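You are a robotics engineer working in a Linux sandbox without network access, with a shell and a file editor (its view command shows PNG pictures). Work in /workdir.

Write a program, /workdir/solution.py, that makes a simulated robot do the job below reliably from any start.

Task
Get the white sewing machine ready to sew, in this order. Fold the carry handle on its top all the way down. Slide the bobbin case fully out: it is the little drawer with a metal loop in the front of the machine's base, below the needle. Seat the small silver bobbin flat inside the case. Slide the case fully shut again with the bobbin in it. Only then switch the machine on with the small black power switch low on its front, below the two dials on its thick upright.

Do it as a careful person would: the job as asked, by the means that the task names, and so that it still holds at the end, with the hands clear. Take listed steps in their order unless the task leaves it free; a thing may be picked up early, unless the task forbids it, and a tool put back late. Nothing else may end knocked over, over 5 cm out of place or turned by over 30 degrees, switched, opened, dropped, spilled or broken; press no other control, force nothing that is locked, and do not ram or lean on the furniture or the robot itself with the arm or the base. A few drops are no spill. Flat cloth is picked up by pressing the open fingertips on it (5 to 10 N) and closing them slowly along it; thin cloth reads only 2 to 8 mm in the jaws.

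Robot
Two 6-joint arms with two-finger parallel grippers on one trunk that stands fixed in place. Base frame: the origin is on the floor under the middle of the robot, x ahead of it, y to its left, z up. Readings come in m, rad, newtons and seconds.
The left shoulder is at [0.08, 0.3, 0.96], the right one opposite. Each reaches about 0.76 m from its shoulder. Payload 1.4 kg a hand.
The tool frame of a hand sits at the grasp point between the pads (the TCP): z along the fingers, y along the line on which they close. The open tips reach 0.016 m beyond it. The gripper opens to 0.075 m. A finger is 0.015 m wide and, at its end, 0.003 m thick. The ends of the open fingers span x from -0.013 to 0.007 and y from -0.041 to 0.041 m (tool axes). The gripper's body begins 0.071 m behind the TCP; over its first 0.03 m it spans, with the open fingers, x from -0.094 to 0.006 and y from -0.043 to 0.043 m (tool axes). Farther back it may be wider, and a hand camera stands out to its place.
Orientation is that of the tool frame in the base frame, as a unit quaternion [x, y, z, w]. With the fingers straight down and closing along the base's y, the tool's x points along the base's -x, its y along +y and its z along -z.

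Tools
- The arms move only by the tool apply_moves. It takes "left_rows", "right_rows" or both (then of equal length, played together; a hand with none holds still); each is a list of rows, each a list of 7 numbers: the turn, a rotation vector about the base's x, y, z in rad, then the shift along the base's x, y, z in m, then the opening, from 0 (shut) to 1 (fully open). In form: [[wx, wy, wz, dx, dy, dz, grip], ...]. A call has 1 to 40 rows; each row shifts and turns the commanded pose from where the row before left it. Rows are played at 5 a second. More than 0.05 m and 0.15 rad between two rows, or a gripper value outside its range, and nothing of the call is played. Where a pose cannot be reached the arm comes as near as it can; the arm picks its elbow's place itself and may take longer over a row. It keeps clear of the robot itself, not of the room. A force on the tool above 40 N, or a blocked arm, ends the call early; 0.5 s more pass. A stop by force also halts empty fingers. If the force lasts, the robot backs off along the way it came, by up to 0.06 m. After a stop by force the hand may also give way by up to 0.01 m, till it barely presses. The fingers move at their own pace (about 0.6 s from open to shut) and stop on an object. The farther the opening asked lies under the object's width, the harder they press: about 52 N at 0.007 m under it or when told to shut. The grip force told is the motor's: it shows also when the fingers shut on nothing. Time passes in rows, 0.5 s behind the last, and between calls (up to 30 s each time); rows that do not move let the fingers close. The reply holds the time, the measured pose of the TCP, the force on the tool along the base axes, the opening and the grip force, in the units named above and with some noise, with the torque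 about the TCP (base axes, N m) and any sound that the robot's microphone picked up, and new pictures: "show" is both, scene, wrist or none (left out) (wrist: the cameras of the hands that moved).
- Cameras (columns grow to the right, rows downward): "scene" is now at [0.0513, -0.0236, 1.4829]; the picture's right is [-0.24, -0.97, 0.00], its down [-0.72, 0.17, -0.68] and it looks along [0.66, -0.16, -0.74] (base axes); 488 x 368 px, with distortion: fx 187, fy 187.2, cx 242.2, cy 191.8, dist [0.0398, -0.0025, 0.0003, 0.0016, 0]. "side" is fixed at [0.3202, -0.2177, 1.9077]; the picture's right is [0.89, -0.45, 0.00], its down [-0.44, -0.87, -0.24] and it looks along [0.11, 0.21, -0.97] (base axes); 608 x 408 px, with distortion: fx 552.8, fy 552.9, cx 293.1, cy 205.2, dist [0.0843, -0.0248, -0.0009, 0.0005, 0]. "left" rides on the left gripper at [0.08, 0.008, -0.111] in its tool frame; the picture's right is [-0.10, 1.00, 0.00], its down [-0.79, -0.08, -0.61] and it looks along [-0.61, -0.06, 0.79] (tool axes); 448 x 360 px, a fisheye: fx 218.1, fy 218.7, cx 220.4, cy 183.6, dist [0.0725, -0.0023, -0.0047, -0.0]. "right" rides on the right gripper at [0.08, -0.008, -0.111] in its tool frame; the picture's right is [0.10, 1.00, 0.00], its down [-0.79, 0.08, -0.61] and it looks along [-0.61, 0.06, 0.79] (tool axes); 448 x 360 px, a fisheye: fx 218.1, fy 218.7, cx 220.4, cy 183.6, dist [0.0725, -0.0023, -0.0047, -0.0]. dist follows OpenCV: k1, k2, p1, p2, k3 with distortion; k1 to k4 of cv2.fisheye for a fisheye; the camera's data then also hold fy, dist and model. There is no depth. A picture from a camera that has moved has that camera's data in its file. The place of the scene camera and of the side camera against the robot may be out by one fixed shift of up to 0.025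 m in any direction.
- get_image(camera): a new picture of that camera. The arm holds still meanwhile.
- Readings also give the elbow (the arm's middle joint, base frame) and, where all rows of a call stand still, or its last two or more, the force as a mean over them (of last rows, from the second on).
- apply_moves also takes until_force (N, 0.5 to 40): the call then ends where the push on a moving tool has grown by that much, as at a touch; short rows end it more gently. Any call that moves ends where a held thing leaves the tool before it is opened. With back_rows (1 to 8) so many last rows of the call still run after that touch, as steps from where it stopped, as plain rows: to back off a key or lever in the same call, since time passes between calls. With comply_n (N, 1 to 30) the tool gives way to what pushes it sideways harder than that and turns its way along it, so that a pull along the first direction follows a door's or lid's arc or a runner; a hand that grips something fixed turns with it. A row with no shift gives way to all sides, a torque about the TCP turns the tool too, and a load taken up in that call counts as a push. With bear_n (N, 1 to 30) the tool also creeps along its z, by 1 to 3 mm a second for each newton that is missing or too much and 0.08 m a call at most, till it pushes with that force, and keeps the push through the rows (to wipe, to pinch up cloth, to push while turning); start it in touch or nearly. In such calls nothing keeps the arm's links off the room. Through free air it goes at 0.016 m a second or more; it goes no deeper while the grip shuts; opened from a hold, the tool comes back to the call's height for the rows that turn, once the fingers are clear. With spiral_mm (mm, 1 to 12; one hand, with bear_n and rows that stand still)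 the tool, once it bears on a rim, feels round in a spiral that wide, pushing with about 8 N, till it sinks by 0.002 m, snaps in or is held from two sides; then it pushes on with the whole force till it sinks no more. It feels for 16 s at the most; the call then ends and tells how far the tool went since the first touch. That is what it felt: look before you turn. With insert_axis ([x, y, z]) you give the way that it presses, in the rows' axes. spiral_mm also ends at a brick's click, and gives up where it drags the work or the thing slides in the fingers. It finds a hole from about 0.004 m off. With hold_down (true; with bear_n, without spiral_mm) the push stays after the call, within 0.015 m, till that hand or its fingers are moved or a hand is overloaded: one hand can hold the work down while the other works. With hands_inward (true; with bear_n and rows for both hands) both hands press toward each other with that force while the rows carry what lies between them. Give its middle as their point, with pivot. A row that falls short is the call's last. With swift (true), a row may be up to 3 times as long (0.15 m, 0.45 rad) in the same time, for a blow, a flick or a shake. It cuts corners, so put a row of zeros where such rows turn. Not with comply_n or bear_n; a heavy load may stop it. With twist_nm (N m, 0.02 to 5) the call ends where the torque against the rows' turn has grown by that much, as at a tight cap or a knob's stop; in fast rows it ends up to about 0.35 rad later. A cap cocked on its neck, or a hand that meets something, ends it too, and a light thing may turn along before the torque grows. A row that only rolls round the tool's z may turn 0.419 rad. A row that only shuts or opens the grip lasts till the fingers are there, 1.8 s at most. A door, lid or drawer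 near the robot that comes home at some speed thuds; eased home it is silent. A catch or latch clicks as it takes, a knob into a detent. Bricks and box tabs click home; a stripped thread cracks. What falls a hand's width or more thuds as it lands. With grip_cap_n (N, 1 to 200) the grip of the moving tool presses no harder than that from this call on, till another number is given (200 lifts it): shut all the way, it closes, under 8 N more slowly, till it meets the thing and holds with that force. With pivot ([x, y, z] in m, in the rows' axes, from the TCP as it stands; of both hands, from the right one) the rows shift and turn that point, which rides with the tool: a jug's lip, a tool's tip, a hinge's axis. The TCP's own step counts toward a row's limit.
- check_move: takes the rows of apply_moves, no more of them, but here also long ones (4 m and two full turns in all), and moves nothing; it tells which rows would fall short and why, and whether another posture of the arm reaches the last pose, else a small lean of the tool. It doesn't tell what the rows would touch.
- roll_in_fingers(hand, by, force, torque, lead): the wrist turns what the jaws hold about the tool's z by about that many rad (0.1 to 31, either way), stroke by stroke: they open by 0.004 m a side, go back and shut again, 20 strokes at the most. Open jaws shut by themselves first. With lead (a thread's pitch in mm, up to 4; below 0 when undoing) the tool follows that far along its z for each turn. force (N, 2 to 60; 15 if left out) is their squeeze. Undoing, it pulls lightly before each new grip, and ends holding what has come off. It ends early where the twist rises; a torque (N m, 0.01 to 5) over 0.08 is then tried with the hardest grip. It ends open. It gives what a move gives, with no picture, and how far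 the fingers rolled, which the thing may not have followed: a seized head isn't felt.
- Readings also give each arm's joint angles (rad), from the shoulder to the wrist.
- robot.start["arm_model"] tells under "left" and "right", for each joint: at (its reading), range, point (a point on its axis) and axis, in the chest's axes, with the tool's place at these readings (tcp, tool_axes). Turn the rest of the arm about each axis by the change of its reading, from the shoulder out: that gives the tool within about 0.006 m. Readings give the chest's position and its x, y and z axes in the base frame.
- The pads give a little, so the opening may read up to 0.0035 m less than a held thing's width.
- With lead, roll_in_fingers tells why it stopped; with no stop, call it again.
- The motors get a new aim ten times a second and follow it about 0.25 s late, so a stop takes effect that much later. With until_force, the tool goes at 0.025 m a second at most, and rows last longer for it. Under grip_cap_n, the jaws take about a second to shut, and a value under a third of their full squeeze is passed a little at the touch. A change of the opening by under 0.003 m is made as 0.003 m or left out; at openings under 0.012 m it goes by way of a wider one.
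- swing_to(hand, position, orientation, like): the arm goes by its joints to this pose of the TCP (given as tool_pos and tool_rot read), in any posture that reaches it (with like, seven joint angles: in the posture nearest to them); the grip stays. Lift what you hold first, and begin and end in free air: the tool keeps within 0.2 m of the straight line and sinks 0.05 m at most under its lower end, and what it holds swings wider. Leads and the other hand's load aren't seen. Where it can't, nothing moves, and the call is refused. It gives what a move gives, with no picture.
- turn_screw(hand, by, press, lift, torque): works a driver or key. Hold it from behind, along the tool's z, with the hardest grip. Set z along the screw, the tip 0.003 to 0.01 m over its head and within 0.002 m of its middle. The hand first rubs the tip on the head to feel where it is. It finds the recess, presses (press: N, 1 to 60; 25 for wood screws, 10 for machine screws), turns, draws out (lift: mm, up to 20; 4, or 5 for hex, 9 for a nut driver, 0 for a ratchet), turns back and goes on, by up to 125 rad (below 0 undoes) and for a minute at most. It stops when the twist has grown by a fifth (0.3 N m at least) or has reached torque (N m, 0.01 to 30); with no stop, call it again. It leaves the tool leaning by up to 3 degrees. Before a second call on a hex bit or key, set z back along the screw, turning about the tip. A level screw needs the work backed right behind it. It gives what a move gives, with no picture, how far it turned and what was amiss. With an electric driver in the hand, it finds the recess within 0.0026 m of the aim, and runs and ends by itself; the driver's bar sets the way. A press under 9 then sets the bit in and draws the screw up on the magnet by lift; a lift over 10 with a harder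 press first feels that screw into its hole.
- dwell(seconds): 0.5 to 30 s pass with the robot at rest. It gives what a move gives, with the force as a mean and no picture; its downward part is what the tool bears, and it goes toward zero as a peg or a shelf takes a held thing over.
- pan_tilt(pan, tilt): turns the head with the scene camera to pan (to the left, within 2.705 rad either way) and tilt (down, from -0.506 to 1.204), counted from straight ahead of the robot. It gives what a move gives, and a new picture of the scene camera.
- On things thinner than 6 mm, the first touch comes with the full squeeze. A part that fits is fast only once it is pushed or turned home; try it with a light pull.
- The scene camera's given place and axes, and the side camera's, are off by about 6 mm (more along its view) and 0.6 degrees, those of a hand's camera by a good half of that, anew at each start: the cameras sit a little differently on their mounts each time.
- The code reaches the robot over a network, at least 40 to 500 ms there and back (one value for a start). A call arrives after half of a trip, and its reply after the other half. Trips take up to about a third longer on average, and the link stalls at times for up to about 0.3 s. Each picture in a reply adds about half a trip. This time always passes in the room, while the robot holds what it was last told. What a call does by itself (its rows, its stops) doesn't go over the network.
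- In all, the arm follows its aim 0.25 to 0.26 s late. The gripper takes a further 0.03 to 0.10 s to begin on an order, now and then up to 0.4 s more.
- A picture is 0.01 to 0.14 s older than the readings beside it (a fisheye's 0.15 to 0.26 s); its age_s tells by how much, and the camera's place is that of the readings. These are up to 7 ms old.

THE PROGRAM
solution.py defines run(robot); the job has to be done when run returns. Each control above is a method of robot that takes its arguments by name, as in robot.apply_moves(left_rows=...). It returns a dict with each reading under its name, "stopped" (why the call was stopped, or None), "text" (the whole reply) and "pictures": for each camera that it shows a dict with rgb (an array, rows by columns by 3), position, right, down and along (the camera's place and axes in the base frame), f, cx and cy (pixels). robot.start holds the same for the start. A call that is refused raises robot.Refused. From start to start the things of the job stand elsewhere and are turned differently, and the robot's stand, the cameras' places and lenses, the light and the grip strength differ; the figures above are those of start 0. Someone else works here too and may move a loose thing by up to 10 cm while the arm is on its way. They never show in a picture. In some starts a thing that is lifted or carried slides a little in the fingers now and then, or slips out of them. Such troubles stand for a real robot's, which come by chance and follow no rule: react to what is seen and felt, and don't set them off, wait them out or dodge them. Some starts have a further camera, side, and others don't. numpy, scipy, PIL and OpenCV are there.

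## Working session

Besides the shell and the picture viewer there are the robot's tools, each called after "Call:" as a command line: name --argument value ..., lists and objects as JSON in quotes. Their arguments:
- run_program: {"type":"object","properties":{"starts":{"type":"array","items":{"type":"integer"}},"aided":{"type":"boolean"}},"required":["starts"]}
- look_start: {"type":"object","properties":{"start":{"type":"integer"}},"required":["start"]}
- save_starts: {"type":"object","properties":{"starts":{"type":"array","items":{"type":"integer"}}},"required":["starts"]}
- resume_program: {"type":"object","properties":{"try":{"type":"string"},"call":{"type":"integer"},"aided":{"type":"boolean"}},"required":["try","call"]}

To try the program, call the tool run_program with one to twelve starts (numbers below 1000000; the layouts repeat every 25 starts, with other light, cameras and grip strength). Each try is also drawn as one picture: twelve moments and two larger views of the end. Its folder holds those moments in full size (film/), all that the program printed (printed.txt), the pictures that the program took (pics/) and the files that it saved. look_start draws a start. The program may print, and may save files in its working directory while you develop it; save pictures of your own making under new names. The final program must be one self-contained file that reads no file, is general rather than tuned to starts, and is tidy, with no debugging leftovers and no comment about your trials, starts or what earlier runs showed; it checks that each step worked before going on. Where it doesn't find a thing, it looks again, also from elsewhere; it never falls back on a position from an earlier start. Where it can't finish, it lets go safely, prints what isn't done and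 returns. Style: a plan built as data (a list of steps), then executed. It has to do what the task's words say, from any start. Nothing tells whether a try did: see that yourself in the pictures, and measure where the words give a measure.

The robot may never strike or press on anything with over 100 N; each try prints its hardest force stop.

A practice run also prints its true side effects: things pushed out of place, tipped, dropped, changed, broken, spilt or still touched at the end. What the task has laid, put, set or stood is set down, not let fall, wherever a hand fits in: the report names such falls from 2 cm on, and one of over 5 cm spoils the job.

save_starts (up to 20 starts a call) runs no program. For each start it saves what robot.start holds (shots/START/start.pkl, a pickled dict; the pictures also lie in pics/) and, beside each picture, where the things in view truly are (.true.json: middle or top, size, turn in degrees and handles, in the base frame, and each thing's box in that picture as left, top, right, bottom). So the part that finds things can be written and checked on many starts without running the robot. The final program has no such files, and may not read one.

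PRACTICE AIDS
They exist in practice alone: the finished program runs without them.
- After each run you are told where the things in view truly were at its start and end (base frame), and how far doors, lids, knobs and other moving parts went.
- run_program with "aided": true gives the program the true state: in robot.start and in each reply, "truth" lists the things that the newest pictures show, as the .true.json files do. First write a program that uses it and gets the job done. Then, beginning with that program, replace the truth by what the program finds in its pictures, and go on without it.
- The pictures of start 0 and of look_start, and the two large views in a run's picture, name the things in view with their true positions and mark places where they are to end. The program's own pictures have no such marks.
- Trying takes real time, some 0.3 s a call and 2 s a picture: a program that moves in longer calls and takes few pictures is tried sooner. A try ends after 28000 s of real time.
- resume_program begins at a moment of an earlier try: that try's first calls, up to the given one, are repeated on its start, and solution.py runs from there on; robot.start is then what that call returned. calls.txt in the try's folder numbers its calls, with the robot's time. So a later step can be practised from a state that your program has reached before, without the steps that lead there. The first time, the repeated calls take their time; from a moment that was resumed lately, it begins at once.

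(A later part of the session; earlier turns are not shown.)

```bash
cd /workdir; cat src/10_geometry.py src/20_vision.py
```

```text
import itertools
from typing import NamedTuple

import cv2
import numpy as np
from scipy.spatial.transform import Rotation

X, Y, Z = np.eye(3)


# ---------------------------------------------------------------- geometry

def vec(*values):
    return np.array(values, float)


def unit(v):
    return v / np.maximum(np.linalg.norm(v, axis=-1, keepdims=True), 1e-12)


def dot(a, b):
    return np.sum(a * b, axis=-1)


def turn(rotvec):
    return Rotation.from_rotvec(rotvec).as_matrix()


def turn_between(start, end):
    return Rotation.from_matrix(end @ start.T).as_rotvec()


class Pose(NamedTuple):
    rot: np.ndarray
    pos: np.ndarray

    def __matmul__(self, other):
        return Pose(self.rot @ other.rot, self.rot @ other.pos + self.pos)

    def inverse(self):
        return Pose(self.rot.T, -self.rot.T @ self.pos)

    def apply(self, points):
        return points @ self.rot.T + self.pos

    def shifted(self, shift):
        return Pose(self.rot, self.pos + shift)

    def nudged(self, twist, about):
        """Turned by twist[:3] about a point, then shifted by twist[3:]."""
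        rot = turn(twist[:3])
        return Pose(rot @ self.rot, rot @ (self.pos - about) + about + twist[3:])


def aim(heading, pitch, roll=0.0, lean=0.0):
    """Tool orientation, in degrees: fingers pitched from straight down toward
    the heading, rolled about themselves and leant over about the heading."""
    heading, pitch, roll, lean = np.radians([heading, pitch, roll, lean])
    down = np.diag([-1.0, 1.0, -1.0])
    return turn(heading * Z) @ turn(lean * X) @ turn(-pitch * Y) @ down @ turn(roll * Z)


# ---------------------------------------------------------------- pictures

RED, WARM, BRIGHT, UNTEAL, YELLOW = range(5)


class View:
    """A picture with its lens, its camera's read pose and its colour channels."""

    def __init__(self, picture):
        axes = np.array([picture["right"], picture["down"], picture["along"]]).T
        self.pose = Pose(Rotation.from_matrix(axes).as_matrix(), vec(*picture["position"]))
        self.focal = vec(picture["f"], picture.get("fy", picture["f"]))
        self.centre = vec(picture["cx"], picture["cy"])
        self.dist = vec(*picture.get("dist", np.zeros(5)))
        self.fisheye = picture.get("model") == "fisheye"
        self.rgb = cv2.GaussianBlur(np.asarray(picture["rgb"], np.float32), (0, 0), 0.7)
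        red, green, blue = np.moveaxis(self.rgb, 2, 0)
        grey = self.rgb.mean(2)
        light = cv2.GaussianBlur(grey, (0, 0), 10) + 12
        self.channels = np.stack([red, 0.6 * red - blue, grey, 2 * (red - green), green - 0.8 * blue]) / light
        self.free = np.zeros(red.shape, np.uint8)
        self.free[4:-4, 4:-4] = 1
        if self.fisheye:
            rows, cols = np.indices(red.shape)
            self.free[np.hypot(cols - self.centre[0], rows - self.centre[1]) > 1.1 * self.focal[0]] = 0

    def project(self, points):
        """Pixels of points given in the camera's frame."""
        x, y, z = np.moveaxis(points, -1, 0)
        k = self.dist
        if self.fisheye:
            r = np.hypot(x, y) + 1e-12
            angle = np.minimum(np.arctan2(r, z), 1.6)
            scale = angle * np.polyval([k[3], k[2], k[1], k[0], 1], angle ** 2) / r
            flat = np.stack([x * scale, y * scale], -1)
        else:
            a, b = np.clip([x / np.maximum(z, 1e-3), y / np.maximum(z, 1e-3)], -2, 2)
            r2 = a * a + b * b
            scale = np.polyval([k[4], k[1], k[0], 1], r2)
            flat = np.stack([a * scale + 2 * k[2] * a * b + k[3] * (r2 + 2 * a * a),
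                             b * scale + 2 * k[3] * a * b + k[2] * (r2 + 2 * b * b)], -1)
        return flat * self.focal + self.centre

    def rays(self, pixels):
        """Unit directions of pixels in the camera's frame."""
        flat = ((np.asarray(pixels, float) - self.centre) / self.focal).reshape(-1, 1, 2)
        undistort = cv2.fisheye.undistortPoints if self.fisheye else cv2.undistortPoints
        flat = undistort(flat, np.eye(3), self.dist).reshape(-1, 2)
        return unit(np.c_[flat, np.ones(len(flat))])

    def sample(self, channel, pixels):
        """Bilinear samples; channel broadcasts against the pixels."""
        _, height, width = self.channels.shape
        x = np.clip(pixels[..., 0], 0, width - 1.001)
        y = np.clip(pixels[..., 1], 0, height - 1.001)
        col, row = x.astype(int), y.astype(int)
        x, y = x - col, y - row
        flat, at = self.channels.ravel(), (channel * height + row) * width + col
        return ((flat[at] * (1 - x) + flat[at + 1] * x) * (1 - y)
                + (flat[at + width] * (1 - x) + flat[at + width + 1] * x) * y)

    def shows(self, pixels):
        height, width = self.free.shape
        col = np.clip(np.rint(pixels[..., 0]), 0, width - 1).astype(int)
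        row = np.clip(np.rint(pixels[..., 1]), 0, height - 1).astype(int)
        return self.free[row, col] > 0

    def cover(self, points, margin=2):
        """Leave the hull of these camera-frame points out of all fits."""
        hull = cv2.convexHull(np.rint(self.project(points)).astype(np.int32))
        cv2.fillConvexPoly(self.free, hull, 0)
        cv2.polylines(self.free, [hull], True, 0, 2 * margin + 1)


# ---------------------------------------------------------------- edge models
# A model is a table of edge samples. Across each, one colour channel rises
# toward "out". A mark lies on a surface with the normal "face"; a contour
# (face zero) is a rounded corner that shows only where it bounds the solid.

EDGE = np.dtype([("at", float, 3), ("along", float, 3), ("out", float, 3), ("face", float, 3),
                 ("round", float), ("length", float), ("channel", int), ("weight", float)])


def edge(at, along, out, channel, face=0.0, rounding=0.0, weight=1.0):
    table = np.zeros(len(at), EDGE)
    table["at"], table["along"], table["out"], table["face"] = at, unit(along), unit(out), face
    table["length"] = np.linalg.norm(along, axis=-1)
    table["round"], table["channel"], table["weight"] = rounding, channel, weight
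    return table


def line(start, end, out, channel, step=0.008, **options):
    count = max(2, round(np.linalg.norm(end - start) / step))
    share = (np.arange(count)[:, None] + 0.5) / count
    return edge(start + share * (end - start), (end - start) / count, out, channel, **options)


def panel(low, high, face, channel, **options):
    """Outline of a dark rectangle that lies on a surface."""
    parts = []
    for along, across in itertools.permutations(np.eye(3)[face == 0]):
        length, width = dot(high - low, along) * along, dot(high - low, across) * across
        parts += [line(start, start + length, out, channel, face=face, **options)
                  for start, out in ((low, -across), (low + width, across))]
    return np.concatenate(parts)


def spokes(axis, count):
    first = unit(np.cross(axis, X if abs(axis[0]) < 0.9 else Y))
    angles = np.linspace(0, 2 * np.pi, count, endpoint=False)[:, None]
    return np.cos(angles) * first + np.sin(angles) * np.cross(axis, first)


def disc(centre, axis, radius, thickness, channel, count=16):
    """Contour of a short cylinder whose face lies at centre."""
    out = spokes(axis, count)
    along = np.cross(axis, out) * 2 * np.pi * radius / count
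    return np.concatenate([edge(centre - depth * axis + radius * out, along, out + side * axis, channel)
                           for depth, side in ((0, 1), (thickness, -1))])


def box(low, high, rounding, channel, **options):
    """Contour of a box with rounded edges."""
    bounds = np.array([low + rounding, high - rounding])
    parts = []
    for axis, first, second in itertools.product(range(3), (0, 1), (0, 1)):
        across = [(axis + 1) % 3, (axis + 2) % 3]
        ends, out = bounds.copy(), np.zeros(3)
        ends[:, across] = bounds[(first, second), across]
        out[across] = 2 * first - 1, 2 * second - 1
        parts.append(line(*ends, out, channel, rounding=rounding, **options))
    return np.concatenate(parts)


def box_span(origin, directions, solids):
    """Where each ray enters each of the solids; inf where it misses."""
    slope = 1 / np.where(np.abs(directions) < 1e-9, 1e-9, directions)
    cuts = (solids[None] - origin) * slope[:, None, None]
    enter, leave = cuts.min(2).max(2), cuts.max(2).min(2)
    return np.where((enter < leave) & (leave > 0), enter, np.inf)


class Model(NamedTuple):
    edges: np.ndarray
    solids: np.ndarray = np.zeros((0, 2, 3))


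class Fit(NamedTuple):
    camera: Pose
    support: float
    share: float
    spread: np.ndarray


def visible_edges(view, model, camera):
    """The samples that show from this camera pose: table, points, pixels, normals."""
    edges = model.edges
    sight = unit(edges["at"] - camera.pos)
    side = unit(np.cross(edges["along"], sight))
    side *= np.sign(dot(side, edges["out"]))[:, None]
    is_mark = edges["face"].any(1)
    keep = np.where(is_mark, dot(edges["face"], sight) < -0.12, dot(side, edges["out"]) > 0.705)
    edges, side, is_mark = edges[keep], side[keep], is_mark[keep]
    points = edges["at"] + edges["round"][:, None] * side
    to_camera = camera.inverse()
    pixels = view.project(to_camera.apply(points))
    keep = view.shows(pixels)
    if len(model.solids):
        way = points + 0.001 * side - camera.pos
        entry = box_span(camera.pos, way, model.solids).min(1)
        keep &= np.where(is_mark | (edges["channel"] != WARM), entry > 0.995, np.isinf(entry))
    edges, points, pixels, side = edges[keep], points[keep], pixels[keep], side[keep]
    tangent = (view.project(to_camera.apply(points + 1e-4 * edges["along"])) - pixels) / 1e-4
    edges["weight"] *= np.minimum(np.linalg.norm(tangent, axis=1) * edges["length"] / 4, 1.5)
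    normal = unit(tangent)[:, ::-1] * (1, -1)
    outward = view.project(to_camera.apply(points + 1e-4 * side)) - pixels
    return edges, points, pixels, normal * np.sign(dot(normal, outward))[:, None]


def match_edges(view, edges, pixels, normal, reach):
    """Offset along each normal to the nearby edge, and how clear that edge is."""
    step = 0.5 if reach < 5 else 1.0
    half = round(1 / step)
    offsets = np.arange(-reach - 1, reach + 1 + step / 2, step)
    across = pixels[:, None] + offsets[:, None] * normal[:, None]
    tangent = (normal[:, ::-1] * (1, -1))[:, None]
    channel = edges["channel"][:, None]
    profile = sum(view.sample(channel, across + s * tangent) for s in (-1.0, 1.0)) / 2
    rise = profile[:, 2 * half:] - profile[:, :-2 * half]
    free = view.shows(across)
    before, here, after = rise[:, :-2], rise[:, 1:-1], rise[:, 2:]
    offsets = offsets[half + 1:-half - 1]
    peak = (here >= before) & (here > after) & (free[:, 2 * half:] & free[:, :-2 * half])[:, 1:-1]
    clear = np.clip((here - 0.03) / 0.12, 0, 1) * peak
    best = np.argmax(clear * (1 + here) * np.exp(-(offsets / reach) ** 2), 1)
    pick = np.arange(len(edges)), best
    bend = np.minimum(before[pick] - 2 * here[pick] + after[pick], -1e-6)
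    fraction = np.clip((before[pick] - after[pick]) / (2 * bend), -0.5, 0.5)
    return offsets[best] + step * fraction, clear[pick]


def agreement(view, model, camera):
    """How much of the model lies on edges of the picture: support and share."""
    edges, _, pixels, normal = visible_edges(view, model, camera)
    if not len(edges):
        return 0.0, 0.0
    offset, clear = match_edges(view, edges, pixels, normal, 3)
    support = np.sum(edges["weight"] * clear * np.exp(-(offset / 1.5) ** 2))
    return support, support / edges["weight"].sum()


def fit_camera(view, model, guess, leeway, about, reaches=(12, 8, 6, 4, 3, 3, 2.5), start=None):
    """The camera pose in the model's frame that lays the model on the picture.

    leeway holds how far the guess may be off: turns about the point `about`
    (rad) and shifts (m), along the model's axes."""
    leeway = np.asarray(leeway, float)
    twist = np.zeros(6) if start is None else np.array(start, float)
    for reach in reaches:
        camera = guess.nudged(twist, about)
        edges, points, pixels, normal = visible_edges(view, model, camera)
        if len(edges) < 6:
            return Fit(guess, 0.0, 0.0, np.diag(leeway ** 2))
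        offset, clear = match_edges(view, edges, pixels, normal, reach)
        slopes = np.stack([
            dot(view.project(guess.nudged(twist + d, about).inverse().apply(points)) - pixels, normal)
            for d in 1e-5 * np.eye(6)], 1) / 1e-5
        change = np.zeros(6)
        for scale in (0.6 * reach, 0.35 * reach, 0.25 * reach):
            miss = offset - slopes @ change
            weight = edges["weight"] * clear / (1 + (miss / scale) ** 2) / max(scale, 1) ** 2
            normal_matrix = slopes.T @ (weight[:, None] * slopes) + np.diag(leeway ** -2)
            change = np.linalg.solve(normal_matrix, slopes.T @ (weight * offset) - twist / leeway ** 2)
        twist += change
    agree = edges["weight"] * clear * np.exp(-(miss / 1.2) ** 2)
    return Fit(guess.nudged(twist, about), agree.sum(), agree.sum() / edges["weight"].sum(),
               np.linalg.inv(normal_matrix))


def spread_starts(turns, shifts):
    """Twists from which to start a fit: none, and both ways along each axis."""
    steps = np.diag([turns] * 3 + [shifts] * 3)
    steps = steps[steps.any(1)]
    return np.concatenate([np.zeros((1, 6)), steps, -steps])


def best_fit(fits):
    return max(fits, key=lambda fit: fit.support)


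def peaks(score, count, radius):
    """The highest places of a map, no two within the radius: (score, column, row)."""
    score, found = np.array(score, np.float32), []
    for _ in range(count):
        _, best, _, place = cv2.minMaxLoc(score)
        found.append((best, *place))
        cv2.circle(score, place, radius, -1e9, -1)
    return found
```

```bash
cd /workdir; cat src/25_things.py src/27_find.py src/30_hand.py
```

```text
# ---------------------------------------------------------------- the things
# Shapes of the machine in its own frame: the origin is on the table under its
# middle, x runs from the needle toward the upright, y to its back, z up.

BODY = [(vec(-0.200, -0.085, 0.001), vec(0.200, 0.085, 0.070), 0.004),   # base
        (vec(0.070, -0.065, 0.066), vec(0.2005, 0.065, 0.280), 0.019),   # upright
        (vec(-0.185, -0.050, 0.195), vec(0.090, 0.050, 0.291), 0.019),   # arm
        (vec(-0.185, -0.050, 0.150), vec(-0.090, 0.050, 0.215), 0.013)]  # head
BODY_SOLIDS = np.array([[low + 0.3 * r, high - 0.3 * r] for low, high, r in BODY])
DIALS = [(vec(0.135, -0.0832, 0.150), 0.0113), (vec(0.135, -0.0832, 0.225), 0.0171),
         (vec(-0.060, -0.0685, 0.250), 0.0102)]
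START_KEY = vec(-0.150, -0.0548, 0.185)
STRIPE = (0.0117, 0.0170)
PANELS = [(vec(-0.1700, -0.0405, 0.070), vec(-0.1000, 0.0310, 0.070), Z),      # needle plate
          (vec(-0.1622, -0.0850, 0.028), vec(-0.1078, -0.0850, 0.0584), -Y),   # opening of the case
          (vec(0.1475, -0.0655, 0.089), vec(0.1721, -0.0655, 0.1001), -Y)]     # plate of the switch

CASE_X = -0.135
CASE_TRAVEL = 0.052
CASE_FRONT = (vec(CASE_X - 0.0225, -0.0897, 0.0293), vec(CASE_X + 0.0225, -0.0861, 0.054))
LOOP = vec(CASE_X, -0.1096, 0.043)

BOBBIN_RADIUS, BOBBIN_HEIGHT = 0.01025, 0.012

FULL_OPENING = 0.075


def body_edges():
    parts = [box(low, high, rounding, WARM, step=0.008, weight=0.5) for low, high, rounding in BODY]
    for z, out in zip(STRIPE, (-Z, Z)):
        parts.append(line(vec(-0.192, -0.085, z), vec(0.192, -0.085, z), out, RED, 0.006, face=-Y))
        parts.append(line(vec(-0.200, -0.078, z), vec(-0.200, 0.078, z), out, RED, 0.006, face=-X))
    parts += [disc(centre, -Y, radius, 0.005, BRIGHT) for centre, radius in DIALS]
    parts += [panel(low, high, face, BRIGHT, step=0.004) for low, high, face in PANELS]
    parts.append(disc(START_KEY, -Y, 0.0113, 0.003, RED))
    return np.concatenate(parts)


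def case_edges(out):
    return box(*(corner - out * Y for corner in CASE_FRONT), 0.0, UNTEAL, step=0.003)


BODY_EDGES = body_edges()


def machine_model(case_out=None):
    """The machine, with its bobbin case where that is known."""
    if case_out is None:
        return Model(BODY_EDGES, BODY_SOLIDS)
    return Model(np.concatenate([BODY_EDGES, case_edges(case_out)]), BODY_SOLIDS)


# A finger as its camera sees it, in the tool frame: (x, z) of the pad's far
# edge and (thickness, z) of the flank that faces the camera.
PAD_EDGE = [(0.004, 0.0154), (-0.003, 0.0155), (-0.0063, 0.0143), (-0.011, 0.0088),
            (-0.0182, 0.0006), (-0.0256, -0.0112)]
FLANK = [(0.0028, 0.012), (0.0046, 0.002), (0.0065, -0.009), (0.0077, -0.0135),
         (0.0135, -0.027), (0.0197, -0.042)]
FINGER_HULLS = [
    [(0.006, 0, 0.016), (-0.006, 0, 0.016), (0.006, 0.003, 0.016), (0.006, 0.008, -0.014),
     (0.006, 0, -0.014), (-0.028, 0, -0.014), (-0.028, 0.008, -0.014)],
    [(0.006, 0.008, -0.014), (0.006, 0, -0.014), (-0.028, 0, -0.014), (0.008, 0.025, -0.055),
     (0.008, 0, -0.055), (-0.07, 0, -0.075), (0.008, 0.022, -0.075), (0.008, 0, -0.075)]]
PALM = np.array(list(itertools.product((0.008, -0.09), (-0.045, 0, 0.045), (-0.068, -0.12, -0.2))))


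def finger_model(opening):
    parts = []
    for side in (-1, 1):
        pad = [vec(x, side * opening / 2, z) for x, z in PAD_EDGE]
        flank = [vec(0.006, side * (opening / 2 + thickness), z) for thickness, z in FLANK]
        for corners, out in ((pad, -side * Y), (flank, side * Y)):
            parts += [line(a, b, out, RED, 0.003, face=X) for a, b in zip(corners, corners[1:])]
        tip = [vec(0.005, side * (opening / 2 + y), 0.0159) for y in (0.0008, 0.0022)]
        parts.append(line(*tip, Z, RED, face=X, weight=6))
    return Model(np.concatenate(parts))


def hand_hulls(opening):
    """Convex pieces of the gripper in the tool frame."""
    return [PALM] + [(np.array(hull) + opening / 2 * Y) * (1, side, 1)
                     for hull in FINGER_HULLS for side in (-1, 1)]



# ---------------------------------------------------------------- finding things

def machine_guesses(view):
    """Rough upright poses at which the machine's outline fits round something white."""
    warm = cv2.GaussianBlur(view.channels[WARM], (0, 0), 2)
    white = cv2.GaussianBlur(view.rgb.min(2) - 0.5 * view.rgb.max(2), (0, 0), 9)
    outline = Model(BODY_EDGES[BODY_EDGES["channel"] == WARM][::4], BODY_SOLIDS)
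    shifts = np.stack(np.meshgrid(*[np.arange(-32, 33, 4)] * 2), -1).reshape(-1, 1, 2)
    middle, guesses = vec(0, 0, 0.15), []

    def standing(pixel, distance, yaw):
        return Pose(turn(yaw * Z), view.pose.apply(distance * view.rays(pixel)[0]) - middle)

    def warmth(pixels):
        col, row = np.moveaxis(np.rint(pixels).astype(int), -1, 0)
        return warm[np.clip(row, 0, warm.shape[0] - 1), np.clip(col, 0, warm.shape[1] - 1)]

    for (_, *seed), distance, yaw in itertools.product(
            peaks(white, 6, 45), (0.62, 0.71, 0.81, 0.93), np.radians(np.arange(-180, 1, 15))):
        camera = standing(seed, distance, yaw).inverse() @ view.pose
        edges, _, pixels, normal = visible_edges(view, outline, camera)
        if len(edges) > 20:
            rise = warmth(pixels + shifts + 3 * normal) - warmth(pixels + shifts - 3 * normal)
            scores = np.clip(rise, -0.2, 0.2) @ edges["weight"] / np.sqrt(edges["weight"].sum())
            guesses.append((scores.max(), standing(seed + shifts[scores.argmax(), 0], distance, yaw)))
    return [pose for _, pose in sorted(guesses, key=lambda guess: -guess[0])[:14]]


def find_machine(view):
    """The machine's pose in the base frame, or None if the picture doesn't show it."""
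    leeway = vec(0.01, 0.01, 0.2, 0.04, 0.04, 0.04)
    fits = [fit_camera(view, machine_model(), guess.inverse() @ view.pose, leeway, vec(0, 0, 0.15),
                       reaches=(8, 8, 6, 6, 4, 4, 3, 3, 2.5)) for guess in machine_guesses(view)]
    fit = max(fits, key=lambda fit: fit.support * fit.share, default=None)
    if fit is None or fit.share < 0.45 or fit.support < 20:
        return None
    rot, pos = view.pose @ fit.camera.inverse()
    return Pose(turn(np.arctan2(rot[1, 0], rot[0, 0]) * Z), pos)


def bobbin_spots(view, camera, cell=0.002):
    """Places on the table with a small grey thing on bare wood, the clearest first."""
    low = vec(-0.75, -0.4, BOBBIN_HEIGHT / 2)
    points = low + cell * np.stack(np.meshgrid(np.arange(500), np.arange(400), 0), -1)[:, :, 0]
    local = camera.inverse().apply(points)
    pixels = view.project(local).astype(np.float32)
    steep = camera.pos[2] > 0.3 * np.linalg.norm(local, axis=2)
    seen = view.shows(pixels) & steep & (local[..., 2] > 0.02)
    seen[seen] = np.isinf(box_span(camera.pos, points[seen] - camera.pos, BODY_SOLIDS).min(1))
    rgb = cv2.remap(view.rgb, pixels[..., 0], pixels[..., 1], cv2.INTER_LINEAR) + 6
    yellow = cv2.GaussianBlur(np.log(rgb[..., 1] / rgb[..., 2]), (0, 0), 0.004 / cell)
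    around = np.where(seen, yellow, np.inf)
    ring = np.sort([np.roll(around, step, (0, 1))
                    for step in np.rint(spokes(Z, 16)[:, :2] * 0.026 / cell).astype(int)], axis=0)
    score = np.where(seen & np.isfinite(ring[11]), ring[1] - yellow, 0)
    return [(clear, points[row, col] * (1, 1, 0)) for clear, col, row in peaks(score, 4, round(0.03 / cell))
            if clear > 0.0]

# ---------------------------------------------------------------- the robot

JOINT_STIFFNESS = vec(80, 80, 80, 10, 10, 10)        # N m per rad
JOINT_FRICTION = vec(0.35, 1.0, 0.6, 0.1, 0.1, 0.06)  # N m


class Failed(Exception):
    """A step could not be done."""


class Hand:
    """One arm. Poses are those of the TCP in the machine's frame, as its camera
    has shown them to be; the readings only carry them from look to look."""

    def __init__(self, cell, name):
        self.cell, self.robot, self.name = cell, cell.robot, name
        self.command = self.reading()
        self.grip = min(self.opening() / FULL_OPENING, 1.0)
        self.mount = self.reading().inverse() @ View(self.robot.start["pictures"][name]).pose
        self.turn_error, self.shift_error = np.eye(3), np.zeros(3)

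    def reading(self):
        state = self.cell.state
        return Pose(Rotation.from_quat(state[self.name + "_tool_rot"]).as_matrix(),
                    vec(*state[self.name + "_tool_pos"]))

    def opening(self):
        return self.cell.state[self.name + "_width"]

    def true_pose(self, reading):
        read = self.cell.machine.inverse() @ reading
        return Pose(self.turn_error @ read.rot, read.pos + self.shift_error)

    def read_pose(self, pose):
        return self.cell.machine @ Pose(self.turn_error.T @ pose.rot, pose.pos - self.shift_error)

    def pose(self):
        return self.true_pose(self.reading())

    def aimed(self):
        return self.true_pose(self.command)

    def jacobian(self):
        """The TCP's turn and shift for a turn of each joint."""
        model, state = self.robot.start["arm_model"][self.name], self.cell.state
        link, joints = Pose(np.eye(3), np.zeros(3)), []
        for at, point, axis, angle in zip(model["at"], np.array(model["point"]), np.array(model["axis"]),
                                          state[self.name + "_joint angles"]):
            if axis.any():
                joints.append((link.rot @ axis, link.apply(point)))
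                link = link @ Pose(np.eye(3), np.zeros(3)).nudged(np.r_[axis * (angle - at), 0, 0, 0], point)
        axes, points = np.swapaxes(joints, 0, 1)
        to_machine = np.array(state["chest axes"]) @ self.cell.machine.rot
        shifts = np.cross(axes, link.apply(vec(*model["tcp"])) - points)
        return np.hstack([axes @ to_machine, shifts @ to_machine]).T

    def force(self):
        """What the fingers push with, from how far the soft joints trail their command."""
        jacobian = self.jacobian()
        lag = np.linalg.lstsq(jacobian, self.miss(self.aimed()), rcond=0.01)[0]
        return np.linalg.lstsq(jacobian[3:].T / JOINT_FRICTION[:, None],
                               JOINT_STIFFNESS * lag / JOINT_FRICTION, rcond=None)[0]

    # -- moving

    def rows(self, poses, speed):
        rows, last = [], self.command
        for pose in map(self.read_pose, poses):
            step = np.r_[turn_between(last.rot, pose.rot), pose.pos - last.pos]
            count = int(max(1, np.ceil(np.linalg.norm(step[3:]) * 5 / speed),
                            np.ceil(np.linalg.norm(step[:3]) / 0.12)))
            rows += [step / count] * count
            last = pose
        return rows

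    def play(self, rows, **options):
        """Plays the rows; returns why they were stopped, or None."""
        for first in range(0, len(rows), 40):
            part = np.array(rows[first:first + 40])
            listed = [[*map(float, row), float(self.grip)] for row in part]
            self.cell.state = self.robot.apply_moves(**{self.name + "_rows": listed}, **options)
            if self.cell.state["stopped"]:
                self.command = self.reading()
                return self.cell.state["stopped"]
            for row in part:
                self.command = Pose(turn(row[:3]) @ self.command.rot, self.command.pos + row[3:])
        return None

    def move(self, *poses, speed=0.15, rest=0, **options):
        return self.play(self.rows(poses, speed) + [np.zeros(6)] * rest, **options)

    def shift(self, shift, **options):
        return self.move(self.aimed().shifted(shift), **options)

    def miss(self, target):
        pose = self.pose()
        return np.r_[turn_between(pose.rot, target.rot), target.pos - pose.pos]

    def settle(self, target, tolerance=0.002, tries=8):
        """Leads the soft joints on by what they still fall short of the target."""
        for _ in range(tries):
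            miss = self.miss(target)
            if np.linalg.norm(miss[3:]) < tolerance and np.linalg.norm(miss[:3]) < 0.03:
                return True
            self.move(self.aimed().nudged(miss, self.aimed().pos))
        return False

    def press(self, pose, force):
        """Commands what makes the hand push with this force where it is at this pose."""
        jacobian = self.jacobian()
        lead = jacobian @ (jacobian[3:].T @ force / JOINT_STIFFNESS)
        return self.move(pose.nudged(lead, pose.pos), speed=0.05)

    def set_opening(self, width, **options):
        self.grip = float(np.clip(width / FULL_OPENING, 0, 1))
        return self.play([np.zeros(6)] * 2, **options)

    # -- looking

    def picture(self):
        return View(self.robot.get_image(camera=self.name)["pictures"][self.name])

    def fit_mount(self):
        """Finds how the camera sits on the hand, from the open fingers' outline."""
        view, model = self.picture(), finger_model(self.opening())
        fit = best_fit(fit_camera(view, model, self.mount, [0.004] * 3 + [0.003] * 3, self.mount.pos, start=start)
                       for start in spread_starts(0, 0.004))
        if fit.share > 0.6:
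            self.mount = fit.camera
        return fit

    def look(self, case_out=None, leeway=(0.02, 0.004)):
        """Takes a picture and corrects the hand's pose by the machine in it."""
        view = self.picture()
        for hull in hand_hulls(self.opening()):
            view.cover(self.mount.inverse().apply(hull))
        tool, model = self.pose(), machine_model(case_out)
        fit = best_fit(fit_camera(view, model, tool @ self.mount, np.repeat(leeway, 3), tool.pos, start=start)
                       for start in spread_starts(*leeway))
        if fit.share > 0.5 and fit.support > 25:
            seen, read = fit.camera @ self.mount.inverse(), self.cell.machine.inverse() @ self.reading()
            self.turn_error, self.shift_error = seen.rot @ read.rot.T, seen.pos - read.pos
        return view, fit


class Cell:
    def __init__(self, robot):
        self.robot, self.state = robot, robot.start
        self.machine = None
        self.left, self.right = Hand(self, "left"), Hand(self, "right")
```

```bash
cd /workdir; cat dev/x5.py dev/dbg.py dev/mk.sh dev/mdl.py dev/rl.py dev/t8.py
```

```text
def slide(h,d,name,goal,most=12):
    start=h.pose(); f=2
    for i in range(30):
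        p=dot(h.pose().pos-start.pos,d)
        h.press(start.shifted(p*d),f*d); show(h,f'push {f}'); print('      ',now(name),heard(h.cell),mpos())
        if abs(now(name)-goal)<0.0004: break
        if dot(h.pose().pos-start.pos,d)-p<0.003: f+=1
        if f>most: break
    h.press(h.pose(),(f+1)*d); show(h,'home'); print('      ',now(name),heard(h.cell),mpos()); lk(h)
    h.move(h.pose(),speed=0.05); show(h,'relax'); print('      ',now(name))
def go(h,t,tag,case=None,lee=(0.02,0.004),tol=0.002):
    h.move(t); show(h,tag,t); lk(h,case,lee); h.settle(t,tol); show(h,tag+' set',t)
def descend(h,t,tag,n=3):
    a=h.pose()
    for k in range(1,n+1):
        p=Pose(t.rot,a.pos+(t.pos-a.pos)*k/n); h.move(h.aimed().nudged(h.miss(p),h.aimed().pos),speed=0.05); show(h,tag,p)
    h.settle(t,0.002,2); show(h,tag,t)
def loop(L,out,d):
    rot=aim(0,30,lean=15); t=Pose(rot,LOOP-out*Y-rot@vec(0,0,0.005))
    L.set_opening(0.02)
    go(L,t.shifted(vec(-0.03,-0.03,0.05)),'near',out)
    go(L,t.shifted(vec(0,-0.007,0.026)),'above',out); lk(L,out)
    descend(L,t,'down'); lk(L,out)
    L.set_opening(0); show(L,'shut'); L.cell.right.picture()
    slide(L,d,'bobbin case',0.052-out)
    L.set_opening(0.02); L.move(L.pose().shifted(vec(0,-0.01,0.04))); lk(L,0.052-out)
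def run(robot):
    c=aided_cell(robot); L,R=c.left,c.right
    P='sewing machine power'
    try:
        print(L.fit_mount().share); L.set_opening(0.02)
        R.move(Pose(aim(105,45),vec(-0.06,-0.27,0.12))); print(R.fit_mount().share); lk(R,0.0,(0.05,0.008))
        p=L.pose().pos
        L.move(Pose(aim(30,5),vec(min(p[0],-0.33),p[1],0.15)),Pose(aim(0,10),vec(-0.33,-0.05,0.15))); lk(L,0.0,(0.05,0.008))
        L.move(Pose(aim(0,15,lean=5),vec(-0.29,-0.16,0.12))); lk(L,0.0,(0.04,0.008))
        loop(L,0.0,-Y)
        L.move(Pose(aim(0,20,lean=5),vec(-0.28,-0.17,0.1))); lk(L,0.052)
        L.set_opening(0.045)
        b=c.machine.inverse().apply(vec(*truth('bobbin')['centre'])); print('bobbin',b)
        j=c.machine.inverse().apply(vec(0.06,0.3,0.9)); head=np.degrees(np.arctan2(*(b-j)[1::-1]))
        rot=aim(head,25); t=Pose(rot,b+0.013*Z-0.006*unit(rot[:,2]*(1,1,0)))
        r=c.robot.check_move(left_rows=[[*turn_between(L.command.rot,L.read_pose(t).rot),*(L.read_pose(t).pos-L.command.pos),0.5]]); print({k:v for k,v in r.items() if k!='truth'})
        for z in (0.12,0.06,0.025): go(L,t.shifted(z*Z),'pick',0.052,(0.03,0.006))
        print('bobbin',c.machine.inverse().apply(vec(*truth('bobbin')['centre'])))
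        descend(L,t,'down'); lk(L,0.052)
        L.set_opening(0,grip_cap_n=20); show(L,'shut'); lk(L,0.052)
        L.shift(0.06*Z,speed=0.06); show(L,'lift'); lk(L,0.052); print(truth('bobbin'))
        rot=aim(0,25,lean=10); t=Pose(rot,vec(-0.135,-0.108,0.041)-rot@vec(-0.0003,0,0.0143))
        L.move(Pose(rot,vec(-0.28,-0.16,0.11)))
        go(L,t.shifted(vec(-0.03,-0.03,0.06)),'near',0.052)
        go(L,t.shifted(vec(0,-0.005,0.03)),'above',0.052); lk(L,0.052); R.picture()
        descend(L,t,'down'); lk(L,0.052); R.picture(); print(c.machine.inverse().apply(vec(*truth('bobbin')['centre'])),truth('bobbin'))
        L.set_opening(0.027,grip_cap_n=200); print(c.machine.inverse().apply(vec(*truth('bobbin')['centre'])),truth('bobbin'))
        L.move(L.pose().shifted(vec(0,-0.006,0.035)),speed=0.05); lk(L,0.052); R.picture()
        loop(L,0.052,Y)
        L.move(Pose(aim(0,15,lean=5),vec(-0.29,-0.16,0.12))); lk(L,0.0)
        R.set_opening(0)
        rot=aim(80,80,-90); tip=vec(0.142,-0.0705,0.095)-rot@vec(0.006,0,0.016)
        R.move(Pose(aim(85,60,-40),vec(0.03,-0.24,0.15)),Pose(rot,tip+vec(-0.01,-0.09,0.0))); show(R,'sw'); lk(R,0.0,(0.04,0.008))
        go(R,Pose(rot,tip-0.02*Y),'sw',0.0)
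        descend(R,Pose(rot,tip),'in',2); lk(R,0.0)
        slide(R,X,P,0.01)
        R.move(R.pose().shifted(-0.003*X-0.02*Y)); lk(R,0.0)
        R.move(R.pose().shifted(-0.04*Y)); lk(R,0.0)
        c.robot.get_image(camera='scene'); print(now(P),mpos())
    finally: save()

import pickle
np.set_printoptions(precision=4,suppress=True,linewidth=170)
LOG=[]
class Rec:
    def __init__(s,r): s.r=r; s.start=r.start; s.Refused=r.Refused; LOG.append(('start',r.start))
    def __getattr__(s,n):
        f=getattr(s.r,n)
        def g(**k):
            r=f(**k); LOG.append(((n,k),r)); return r
        return g
def truth(name=None):
    for _,r in LOG[::-1]:
        T={t['name']:t for t in r.get('truth',[])}
        if name in T: return T[name]
def aided_cell(robot):
    c=Cell(Rec(robot)); m=truth('sewing machine'); c.machine=Pose(turn(np.radians(m['yaw'])*Z),vec(*m['centre'][:2],0.77)); return c
def show(h,tag='',target=None):
    p=h.pose(); a=h.aimed() if target is None else target
    print(f"{tag:10s}{h.name[0]} t{h.cell.state['time_s']} at",(p.pos*1000).round(1),'miss',((p.pos-a.pos)*1000).round(1),np.degrees(turn_between(a.rot,p.rot)).round(1),'F',h.force().round(1),'w',h.opening(),(h.cell.state['stopped'] or '')[:70])
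def lk(h,*a,**k):
    p=h.pose(); v,f=h.look(*a,**k); q=h.pose()
    print(f'   look {len(LOG)} {f.share:.2f} {f.support:.0f} d',((q.pos-p.pos)*1000).round(1),np.degrees(turn_between(p.rot,q.rot)).round(1),'now',(q.pos*1000).round(1),'case',truth('bobbin case') and truth('bobbin case')['now']); return v,f
def save(): pickle.dump(LOG,open('log.pkl','wb'))
def now(n):
    t=truth(n); return t and t['now']
def mpos():
    t=truth('sewing machine'); return t['centre'][:2],t['yaw']
def heard(c):
    t=c.state['text']; return [l for l in t.split('\n') if 'sound' in l.lower() or 'click' in l.lower() or 'thud' in l.lower()]
#!/bin/bash
cd /workdir; cat src/[1-8]*.py dev/dbg.py dev/$1.py > solution.py; python3 -m py_compile solution.py
import sys,glob,json,pickle
for f in sorted(glob.glob('/workdir/src/[12]*.py')): exec(compile(open(f).read(),f,'exec'))
sys.path.insert(0,'/workdir/dev')
from mos import mosaic
np.set_printoptions(precision=4,suppress=True,linewidth=170)
def load(f):
    p=json.load(open(f.replace('.png','.json'))); p['rgb']=cv2.imread(f)[:,:,::-1].copy(); return p
def true_machine(start):
    s={14:.1,16:-.1,17:.05,19:.05,21:.1,23:.1,24:.1}.get(start%25,0)
    return Pose(turn(-np.pi/4*Z),vec(0.58+s*.70711,-0.028-s*.70711,0.77))
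def overlay(view,model,camera,sc=2,crop=None,raw=None):
    im=(255*(np.clip(view.rgb if raw is None else raw,0,255)[:,:,::-1]/255.)**0.75).astype(np.uint8)
    im[view.free==0]=(im[view.free==0]*0.6+np.array([60,0,0])).astype(np.uint8)
    im=cv2.resize(im,None,fx=sc,fy=sc,interpolation=cv2.INTER_CUBIC)
    e,P,px,n=visible_edges(view,model,camera)
    if len(e):
        off,cl=match_edges(view,e,px,n,2.5)
        for p,o,c in zip(px,off,cl):
            cv2.circle(im,tuple(np.rint(((p+.5)*sc-.5)*8).astype(int)),10,(0,255,0) if c>0.3 and abs(o)<1 else (0,255,255) if c>0.3 else (0,0,255),-1,cv2.LINE_AA,3)
    if crop is not None: im=im[int(crop[1]*sc):int(crop[3]*sc),int(crop[0]*sc):int(crop[2]*sc)]
    return im
from par import *
def runlog(run):
    run=glob.glob(f'/workdir/runs/{run}_*')[0] if len(run)<=4 else run; return pickle.load(open(run+'/log.pkl','rb')),int(run.split('start')[1])
def tr(r,name):
    for t in r.get('truth') or []:
        if t['name']==name: return t
def views(run,cams=('left','right')):
    L,st=runlog(run); M=true_machine(st); out=[]; case=0
    for cam in cams:
        S=[];last=None
        for i,(tag,r) in enumerate(L):
            if 'left_tool_pos' in r: last=r
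            if tr(r,'bobbin case'): case=tr(r,'bobbin case')['now']
            if cam in r['pictures']:
                T=Pose(Rotation.from_quat(last[cam+'_tool_rot']).as_matrix(),vec(*last[cam+'_tool_pos']))
                S.append(dict(start=st,cam=cam,pic=r['pictures'][cam],tool=T,w=last[cam+'_width'],k=i+1,case=case,reply=r,q=last[cam+'_joint angles']))
        mount=calib(S[:3]); tw=None
        for s in S:
            v=View(s['pic'])
            for h in hand_hulls(s['w']): v.cover(mount.inverse().apply(h))
            T=M.inverse()@s['tool']; g=T@mount; m=machine_model(s['case'])
            starts=[np.zeros(6)]+[np.r_[k*.05*a,0,0,0] for a in np.eye(3) for k in(-1,1)]+([tw] if tw is not None else [])
            f=max([fit_camera(v,m,g,[.06]*3+[.006]*3,T.pos,start=w) for w in starts],key=lambda f:f.support)
            s.update(view=v,guess=g,camera=f.camera,about=T.pos,T=T,mount=mount,arg=(s['case'],),share=f.share,support=f.support,fit=f)
            if f.share>0.5 or tw is None: tw=np.r_[turn_between(g.rot,f.camera.rot),(f.camera@mount.inverse()).pos-T.pos]
            out.append(s)
    return out
def draw(I,polys,centre,half=60,size=600,gamma=0.7,label=True):
    v=I['view']; cam=I['camera']; c=v.project(cam.inverse().apply(np.array(centre,float))); x0,y0=np.rint(c-half).astype(int); sc=size/(2*half)
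    im=cv2.copyMakeBorder(I['pic']['rgb'][:,:,::-1],400,400,400,400,0)[y0+400:y0+400+2*half,x0+400:x0+400+2*half]
    im=cv2.resize((255*(im/255.)**gamma).astype(np.uint8),(size,size),interpolation=cv2.INTER_CUBIC)
    for P,col in polys:
        px=(v.project(cam.inverse().apply(np.array(P,float)))-(x0,y0)+.5)*sc-.5
        cv2.polylines(im,[np.rint(px*8).astype(np.int32)],False,col,1,cv2.LINE_AA,3)
    if label: cv2.putText(im,f"{I['start']} {I['cam']} {I['k']}",(5,18),0,.55,(0,255,255),1)
    return im
from mdl import *
import time
keep=[]
_f=fit_camera
def fit_camera(*a,**k):
    f=_f(*a,**k); keep.append(f); return f
import mdl; mdl.fit_camera=fit_camera
for s in range(40):
    T=[t for t in json.load(open(f'/workdir/shots/{s}/pics/000_scene.true.json'))['things'] if t['name']=='bobbin'][0]
    v=View(load(f'/workdir/shots/{s}/pics/000_scene.png')); t=time.time(); keep.clear(); M=find_machine(v); dt=time.time()-t; G=true_machine(s)
    best=max(keep,key=lambda f:f.support*f.share); good=[np.linalg.norm((v.pose@f.camera.inverse()).pos-G.pos)<0.05 for f in keep]
    bad=max([(round(f.share,2),round(f.support)) for f,g in zip(keep,good) if not g],default=None)
    if M is None: print(s,'none',best.share,best.support); continue
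    b=G.inverse().apply(vec(*T['centre'])); sp=bobbin_spots(v,M.inverse()@v.pose)
    print(s,f'{dt:.1f}s {best.share:.2f} {best.support:.0f} n{sum(good)}',bad,((M.pos-G.pos)*1000).round(),np.degrees(turn_between(G.rot,M.rot))[2].round(1),' '.join(f'{c:.2f}:{np.linalg.norm((p-b)[:2])*1000:.0f}' for c,p in sp))
```

```bash
cd /workdir; cat dev/mos.py dev/col.py dev/kin.py; python3 dev/mos.py dev/a.png 3 1 $(for s in 4 16 19 30 32 36; do echo shots/$s/pics/000_scene.png; done)
```

```text
import cv2, sys, numpy as np, os
def mosaic(ims,cols,out,labels=None):
    H=max(i.shape[0] for i in ims);W=max(i.shape[1] for i in ims)
    rows=(len(ims)+cols-1)//cols
    o=np.zeros((rows*H,cols*W,3),np.uint8)
    for k,i in enumerate(ims):
        i=i.copy()
        if labels: cv2.putText(i,str(labels[k]),(5,18),0,0.55,(0,255,255),1)
        o[k//cols*H:k//cols*H+i.shape[0],k%cols*W:k%cols*W+i.shape[1]]=i
    cv2.imwrite(out,o)
if __name__=='__main__':
    out,cols,sc=sys.argv[1],int(sys.argv[2]),float(sys.argv[3]); fs=sys.argv[4:]
    mosaic([cv2.resize(cv2.imread(f),None,fx=sc,fy=sc,interpolation=cv2.INTER_CUBIC) for f in fs],cols,out,[os.path.basename(f) for f in fs])
from mdl import *
import kin
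def grid(lo,hi,n=5): return np.array(list(itertools.product(*[np.linspace(a,b,n) for a,b in zip(lo,hi)])))
def cyl(a,b,r,n=5):
    a,b=np.array(a,float),np.array(b,float); s=spokes(unit(b-a),12)*r
    return np.concatenate([a+(b-a)*t+s for t in np.linspace(0,1,n)])
def hand_pts(w,side):
    P={}
    f=[]
    for z in np.linspace(0.0155,-0.05,28):
        x0=np.interp(-z,[-0.0155,-0.0088,-0.0006,0.0112,0.05],[-0.005,-0.011,-0.0182,-0.0256,-0.06]); t=np.interp(-z,[-0.012,0.009,0.027,0.05],[0.003,0.0065,0.0135,0.024])
        f+=[(x,s*(w/2+y),z) for x in np.linspace(x0,0.006,6) for y in(0,t) for s in(-1,1)]
    f=np.array(f); P['tip']=f[f[:,2]>0.003]; P['finger']=f[f[:,2]<=0.003]
    P['carriage']=grid((-0.094,-0.043-w/2,-0.075),(0.006,0.043+w/2,-0.05),7); P['plate']=np.r_[grid((-0.094,-0.043,-0.09),(0.006,0.043,-0.07)),grid((-0.1,-.015,-.115),(-.07,.015,-.085),3)]
    P['motor']=cyl((-0.044,0,-0.09),(-0.044,0,-0.2),0.031)
    c=vec(0.08,0.008*side,-0.111); al=vec(-.61,-.06*side,.79)
    P['camera']=np.r_[cyl(c,c-0.028*al,0.02,2),cyl(c-0.015*al,(-0.02,0,-0.13),0.006)]
    return P
OBS={'base':((-.2,-.085,0),(.2,.085,.07)),'upright':((.07,-.064,.066),(.2,.064,.28)),'arm':((-.185,-.05,.194),(.09,.05,.292)),'head':((-.185,-.05,.15),(-.09,.05,.215)),
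 'keys':((-.162,-.056,.173),(-.104,-.05,.197)),'ldial':((.122,-.086,.137),(.148,-.06,.163)),'sdial':((.117,-.086,.207),(.153,-.06,.243)),'tdial':((-.072,-.07,.238),(-.048,-.05,.262)),
 'needle':((-.16,-.025,.07),(-.11,.025,.15)),'spool':((.095,.02,.29),(.125,.05,.35)),'table':((-2,-.2,-.03),(.32,.6,0)),'wall':((.32,-2,-1),(.4,2,2)),'plug':((.27,-.1,.08),(.32,-.04,.14))}
def case_obs(o): return {'cplate':((-.158,-.0894-o,.03),(-.112,-.0864-o,.054)),'cwall1':((-.156,-.086-o,.03),(-.153,-.08,.04)),'cwall2':((-.117,-.086-o,.03),(-.114,-.08,.04))}
def bdist(P,b):
    d=np.maximum(np.array(b[0])-P,P-np.array(b[1])); return (np.linalg.norm(np.maximum(d,0),axis=1)+np.minimum(d.max(1),0)).min()
ARMS={h:kin.Arm(h) for h in('left','right')}
def check(hand,T,w,s,extra={},skip=(),q0=None):
    a=ARMS[hand]; R,t=kin.mach(s); M=Pose(R,t); B=M@T
    q,e,m=a.ik(B.pos,B.rot,q0)
    P={k:T.apply(v) for k,v in hand_pts(w,1 if hand=='left' else -1).items()}
    _,_,J,A,Ts=a.fk(q,True); J=M.inverse().apply(J); A=A@R
    c=J[4]-A[4]*dot(A[4],J[4]-J[5]); c=c+ (J[3]-J[4]-A[4]*dot(A[4],J[3]-J[4]))*0.25
    P['wrist']=np.r_[cyl(c+0.03*A[4],c+0.1*A[4],0.038),cyl(J[3]-.04*A[3],J[3]+.04*A[3],.035)]; P['forearm']=cyl(J[2],J[3],0.04,8)
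    D=sorted((bdist(p,b),k,o) for k,p in P.items() for o,b in {**OBS,**extra}.items() if (k,o) not in skip)
    reach=np.linalg.norm(J[3]-J[1])
    return q,e,m,D,reach
def report(name,hand,T,w,ss=(-.1,0,.1),n=4,**k):
    for s in ss:
        q,e,m,D,reach=check(hand,T,w,s,**k)
        print(f'{name:14s} s{s:5.2f} q',q.round(2),f'err {e*1000:.0f} marg {m:.2f} reach {reach:.3f} ',' '.join(f'{k}/{o}:{d*1000:.0f}' for d,k,o in D[:n]))
def radial(hand,p,s): 
    R,t=kin.mach(s); j=R.T@(vec(0.06,0.3 if hand=='left' else -0.3,0)-t); return np.degrees(np.arctan2(p[1]-j[1],p[0]-j[0]))
import numpy as np, pickle
from scipy.spatial.transform import Rotation as Rot
from scipy.optimize import least_squares
ST=pickle.load(open('/workdir/shots/0/start.pkl','rb'))
class Arm:
    def __init__(s,hand,start=ST):
        m=start['arm_model'][hand]; s.idx=[0,1,3,4,5,6]
        s.at=np.array(m['at'])[s.idx]; s.rng=np.array(m['range'])[s.idx]
        s.pt=np.array(m['point'])[s.idx]+[0,0,0.96]; ax=np.array(m['axis'])[s.idx]; s.ax=ax/np.linalg.norm(ax,axis=1)[:,None]
        s.tcp=np.array(m['tcp'])+[0,0,0.96]; s.R=Rot.from_matrix(np.array(m['tool_axes']).T).as_matrix()
    def fk(s,q,all=False):
        R=np.eye(3);t=np.zeros(3);P=[];A=[];Ts=[]
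        for i in range(6):
            P.append(R@s.pt[i]+t);A.append(R@s.ax[i])
            Ri=Rot.from_rotvec(s.ax[i]*(q[i]-s.at[i])).as_matrix()
            t=t+R@(s.pt[i]-Ri@s.pt[i]);R=R@Ri;Ts.append((R,t))
        if all: return R@s.tcp+t,R@s.R,np.array(P),np.array(A),Ts
        return R@s.tcp+t,R@s.R
    def ik(s,p,R,q0=None):
        q=(s.at if q0 is None else q0).copy()
        for it in range(80):
            pp,RR,P,A,_=s.fk(q,True)
            e=np.r_[p-pp,0.3*Rot.from_matrix(R@RR.T).as_rotvec()]
            if np.linalg.norm(e)<1e-5: break
            J=np.r_[np.cross(A,pp-P).T,0.3*A.T]
            d=J.T@np.linalg.solve(J@J.T+1e-4*np.eye(6),e)
            d*=min(1,0.4/np.abs(d).max())
            q=np.clip(q+d,s.rng[:,0],s.rng[:,1])
        return q,np.linalg.norm(e),np.minimum(q-s.rng[:,0],s.rng[:,1]-q).min()
def rz(a): return Rot.from_euler('z',a,degrees=True).as_matrix()
def tool(head,pitch,roll=0):
    "heading (deg from +x), pitch from straight down toward heading, roll about tool z"
    return rz(head)@Rot.from_euler('y',-pitch,degrees=True).as_matrix()@np.diag([-1.,1,-1])@rz(roll)
def mach(s): return rz(-45),np.array([0.58+s*.7071,-0.028-s*.7071,0.77])
if __name__=='__main__':
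    np.set_printoptions(precision=2,suppress=True)
    for name,hand,p,o in [('look','right',[-0.05,-0.25,0.2],(90,45)),('look','right',[-0.135,-0.2,0.12],(90,30)),('loop','right',[-0.135,-0.1,0.045],(90,40)),('loop out','right',[-0.135,-0.16,0.045],(90,40)),
        ('place','left',[-0.135,-0.11,0.05],(0,30)),('place','left',[-0.135,-0.11,0.05],(20,30)),('pick','left',[-0.445,-0.06,0.015],(0,30)),('pick','left',[-0.345,-0.06,0.015],(0,30)),('pick','right',[-0.445,-0.06,0.015],(90,30)),
        ('handle','right',[0,0.03,0.335],(80,55)),('handle','right',[0,0.03,0.335],(80,40)),('handle','left',[0,0.03,0.335],(10,55)),('handle','left',[0,-0.03,0.31],(10,55)),('sw','right',[0.155,-0.08,0.095],(60,75)),('sw','right',[0.155,-0.08,0.095],(60,75,90)),('sw','right',[0.155,-0.08,0.095],(60,75,-90))]:
        a=Arm(hand);print(name,hand,p,o)
        for s in (-.1,0,.1):
            R,t=mach(s);q,e,m=a.ik(R@np.array(p)+t,R@tool(*o));print('    ',s,q,'err %.3f margin %.2f'%(e,m))
```

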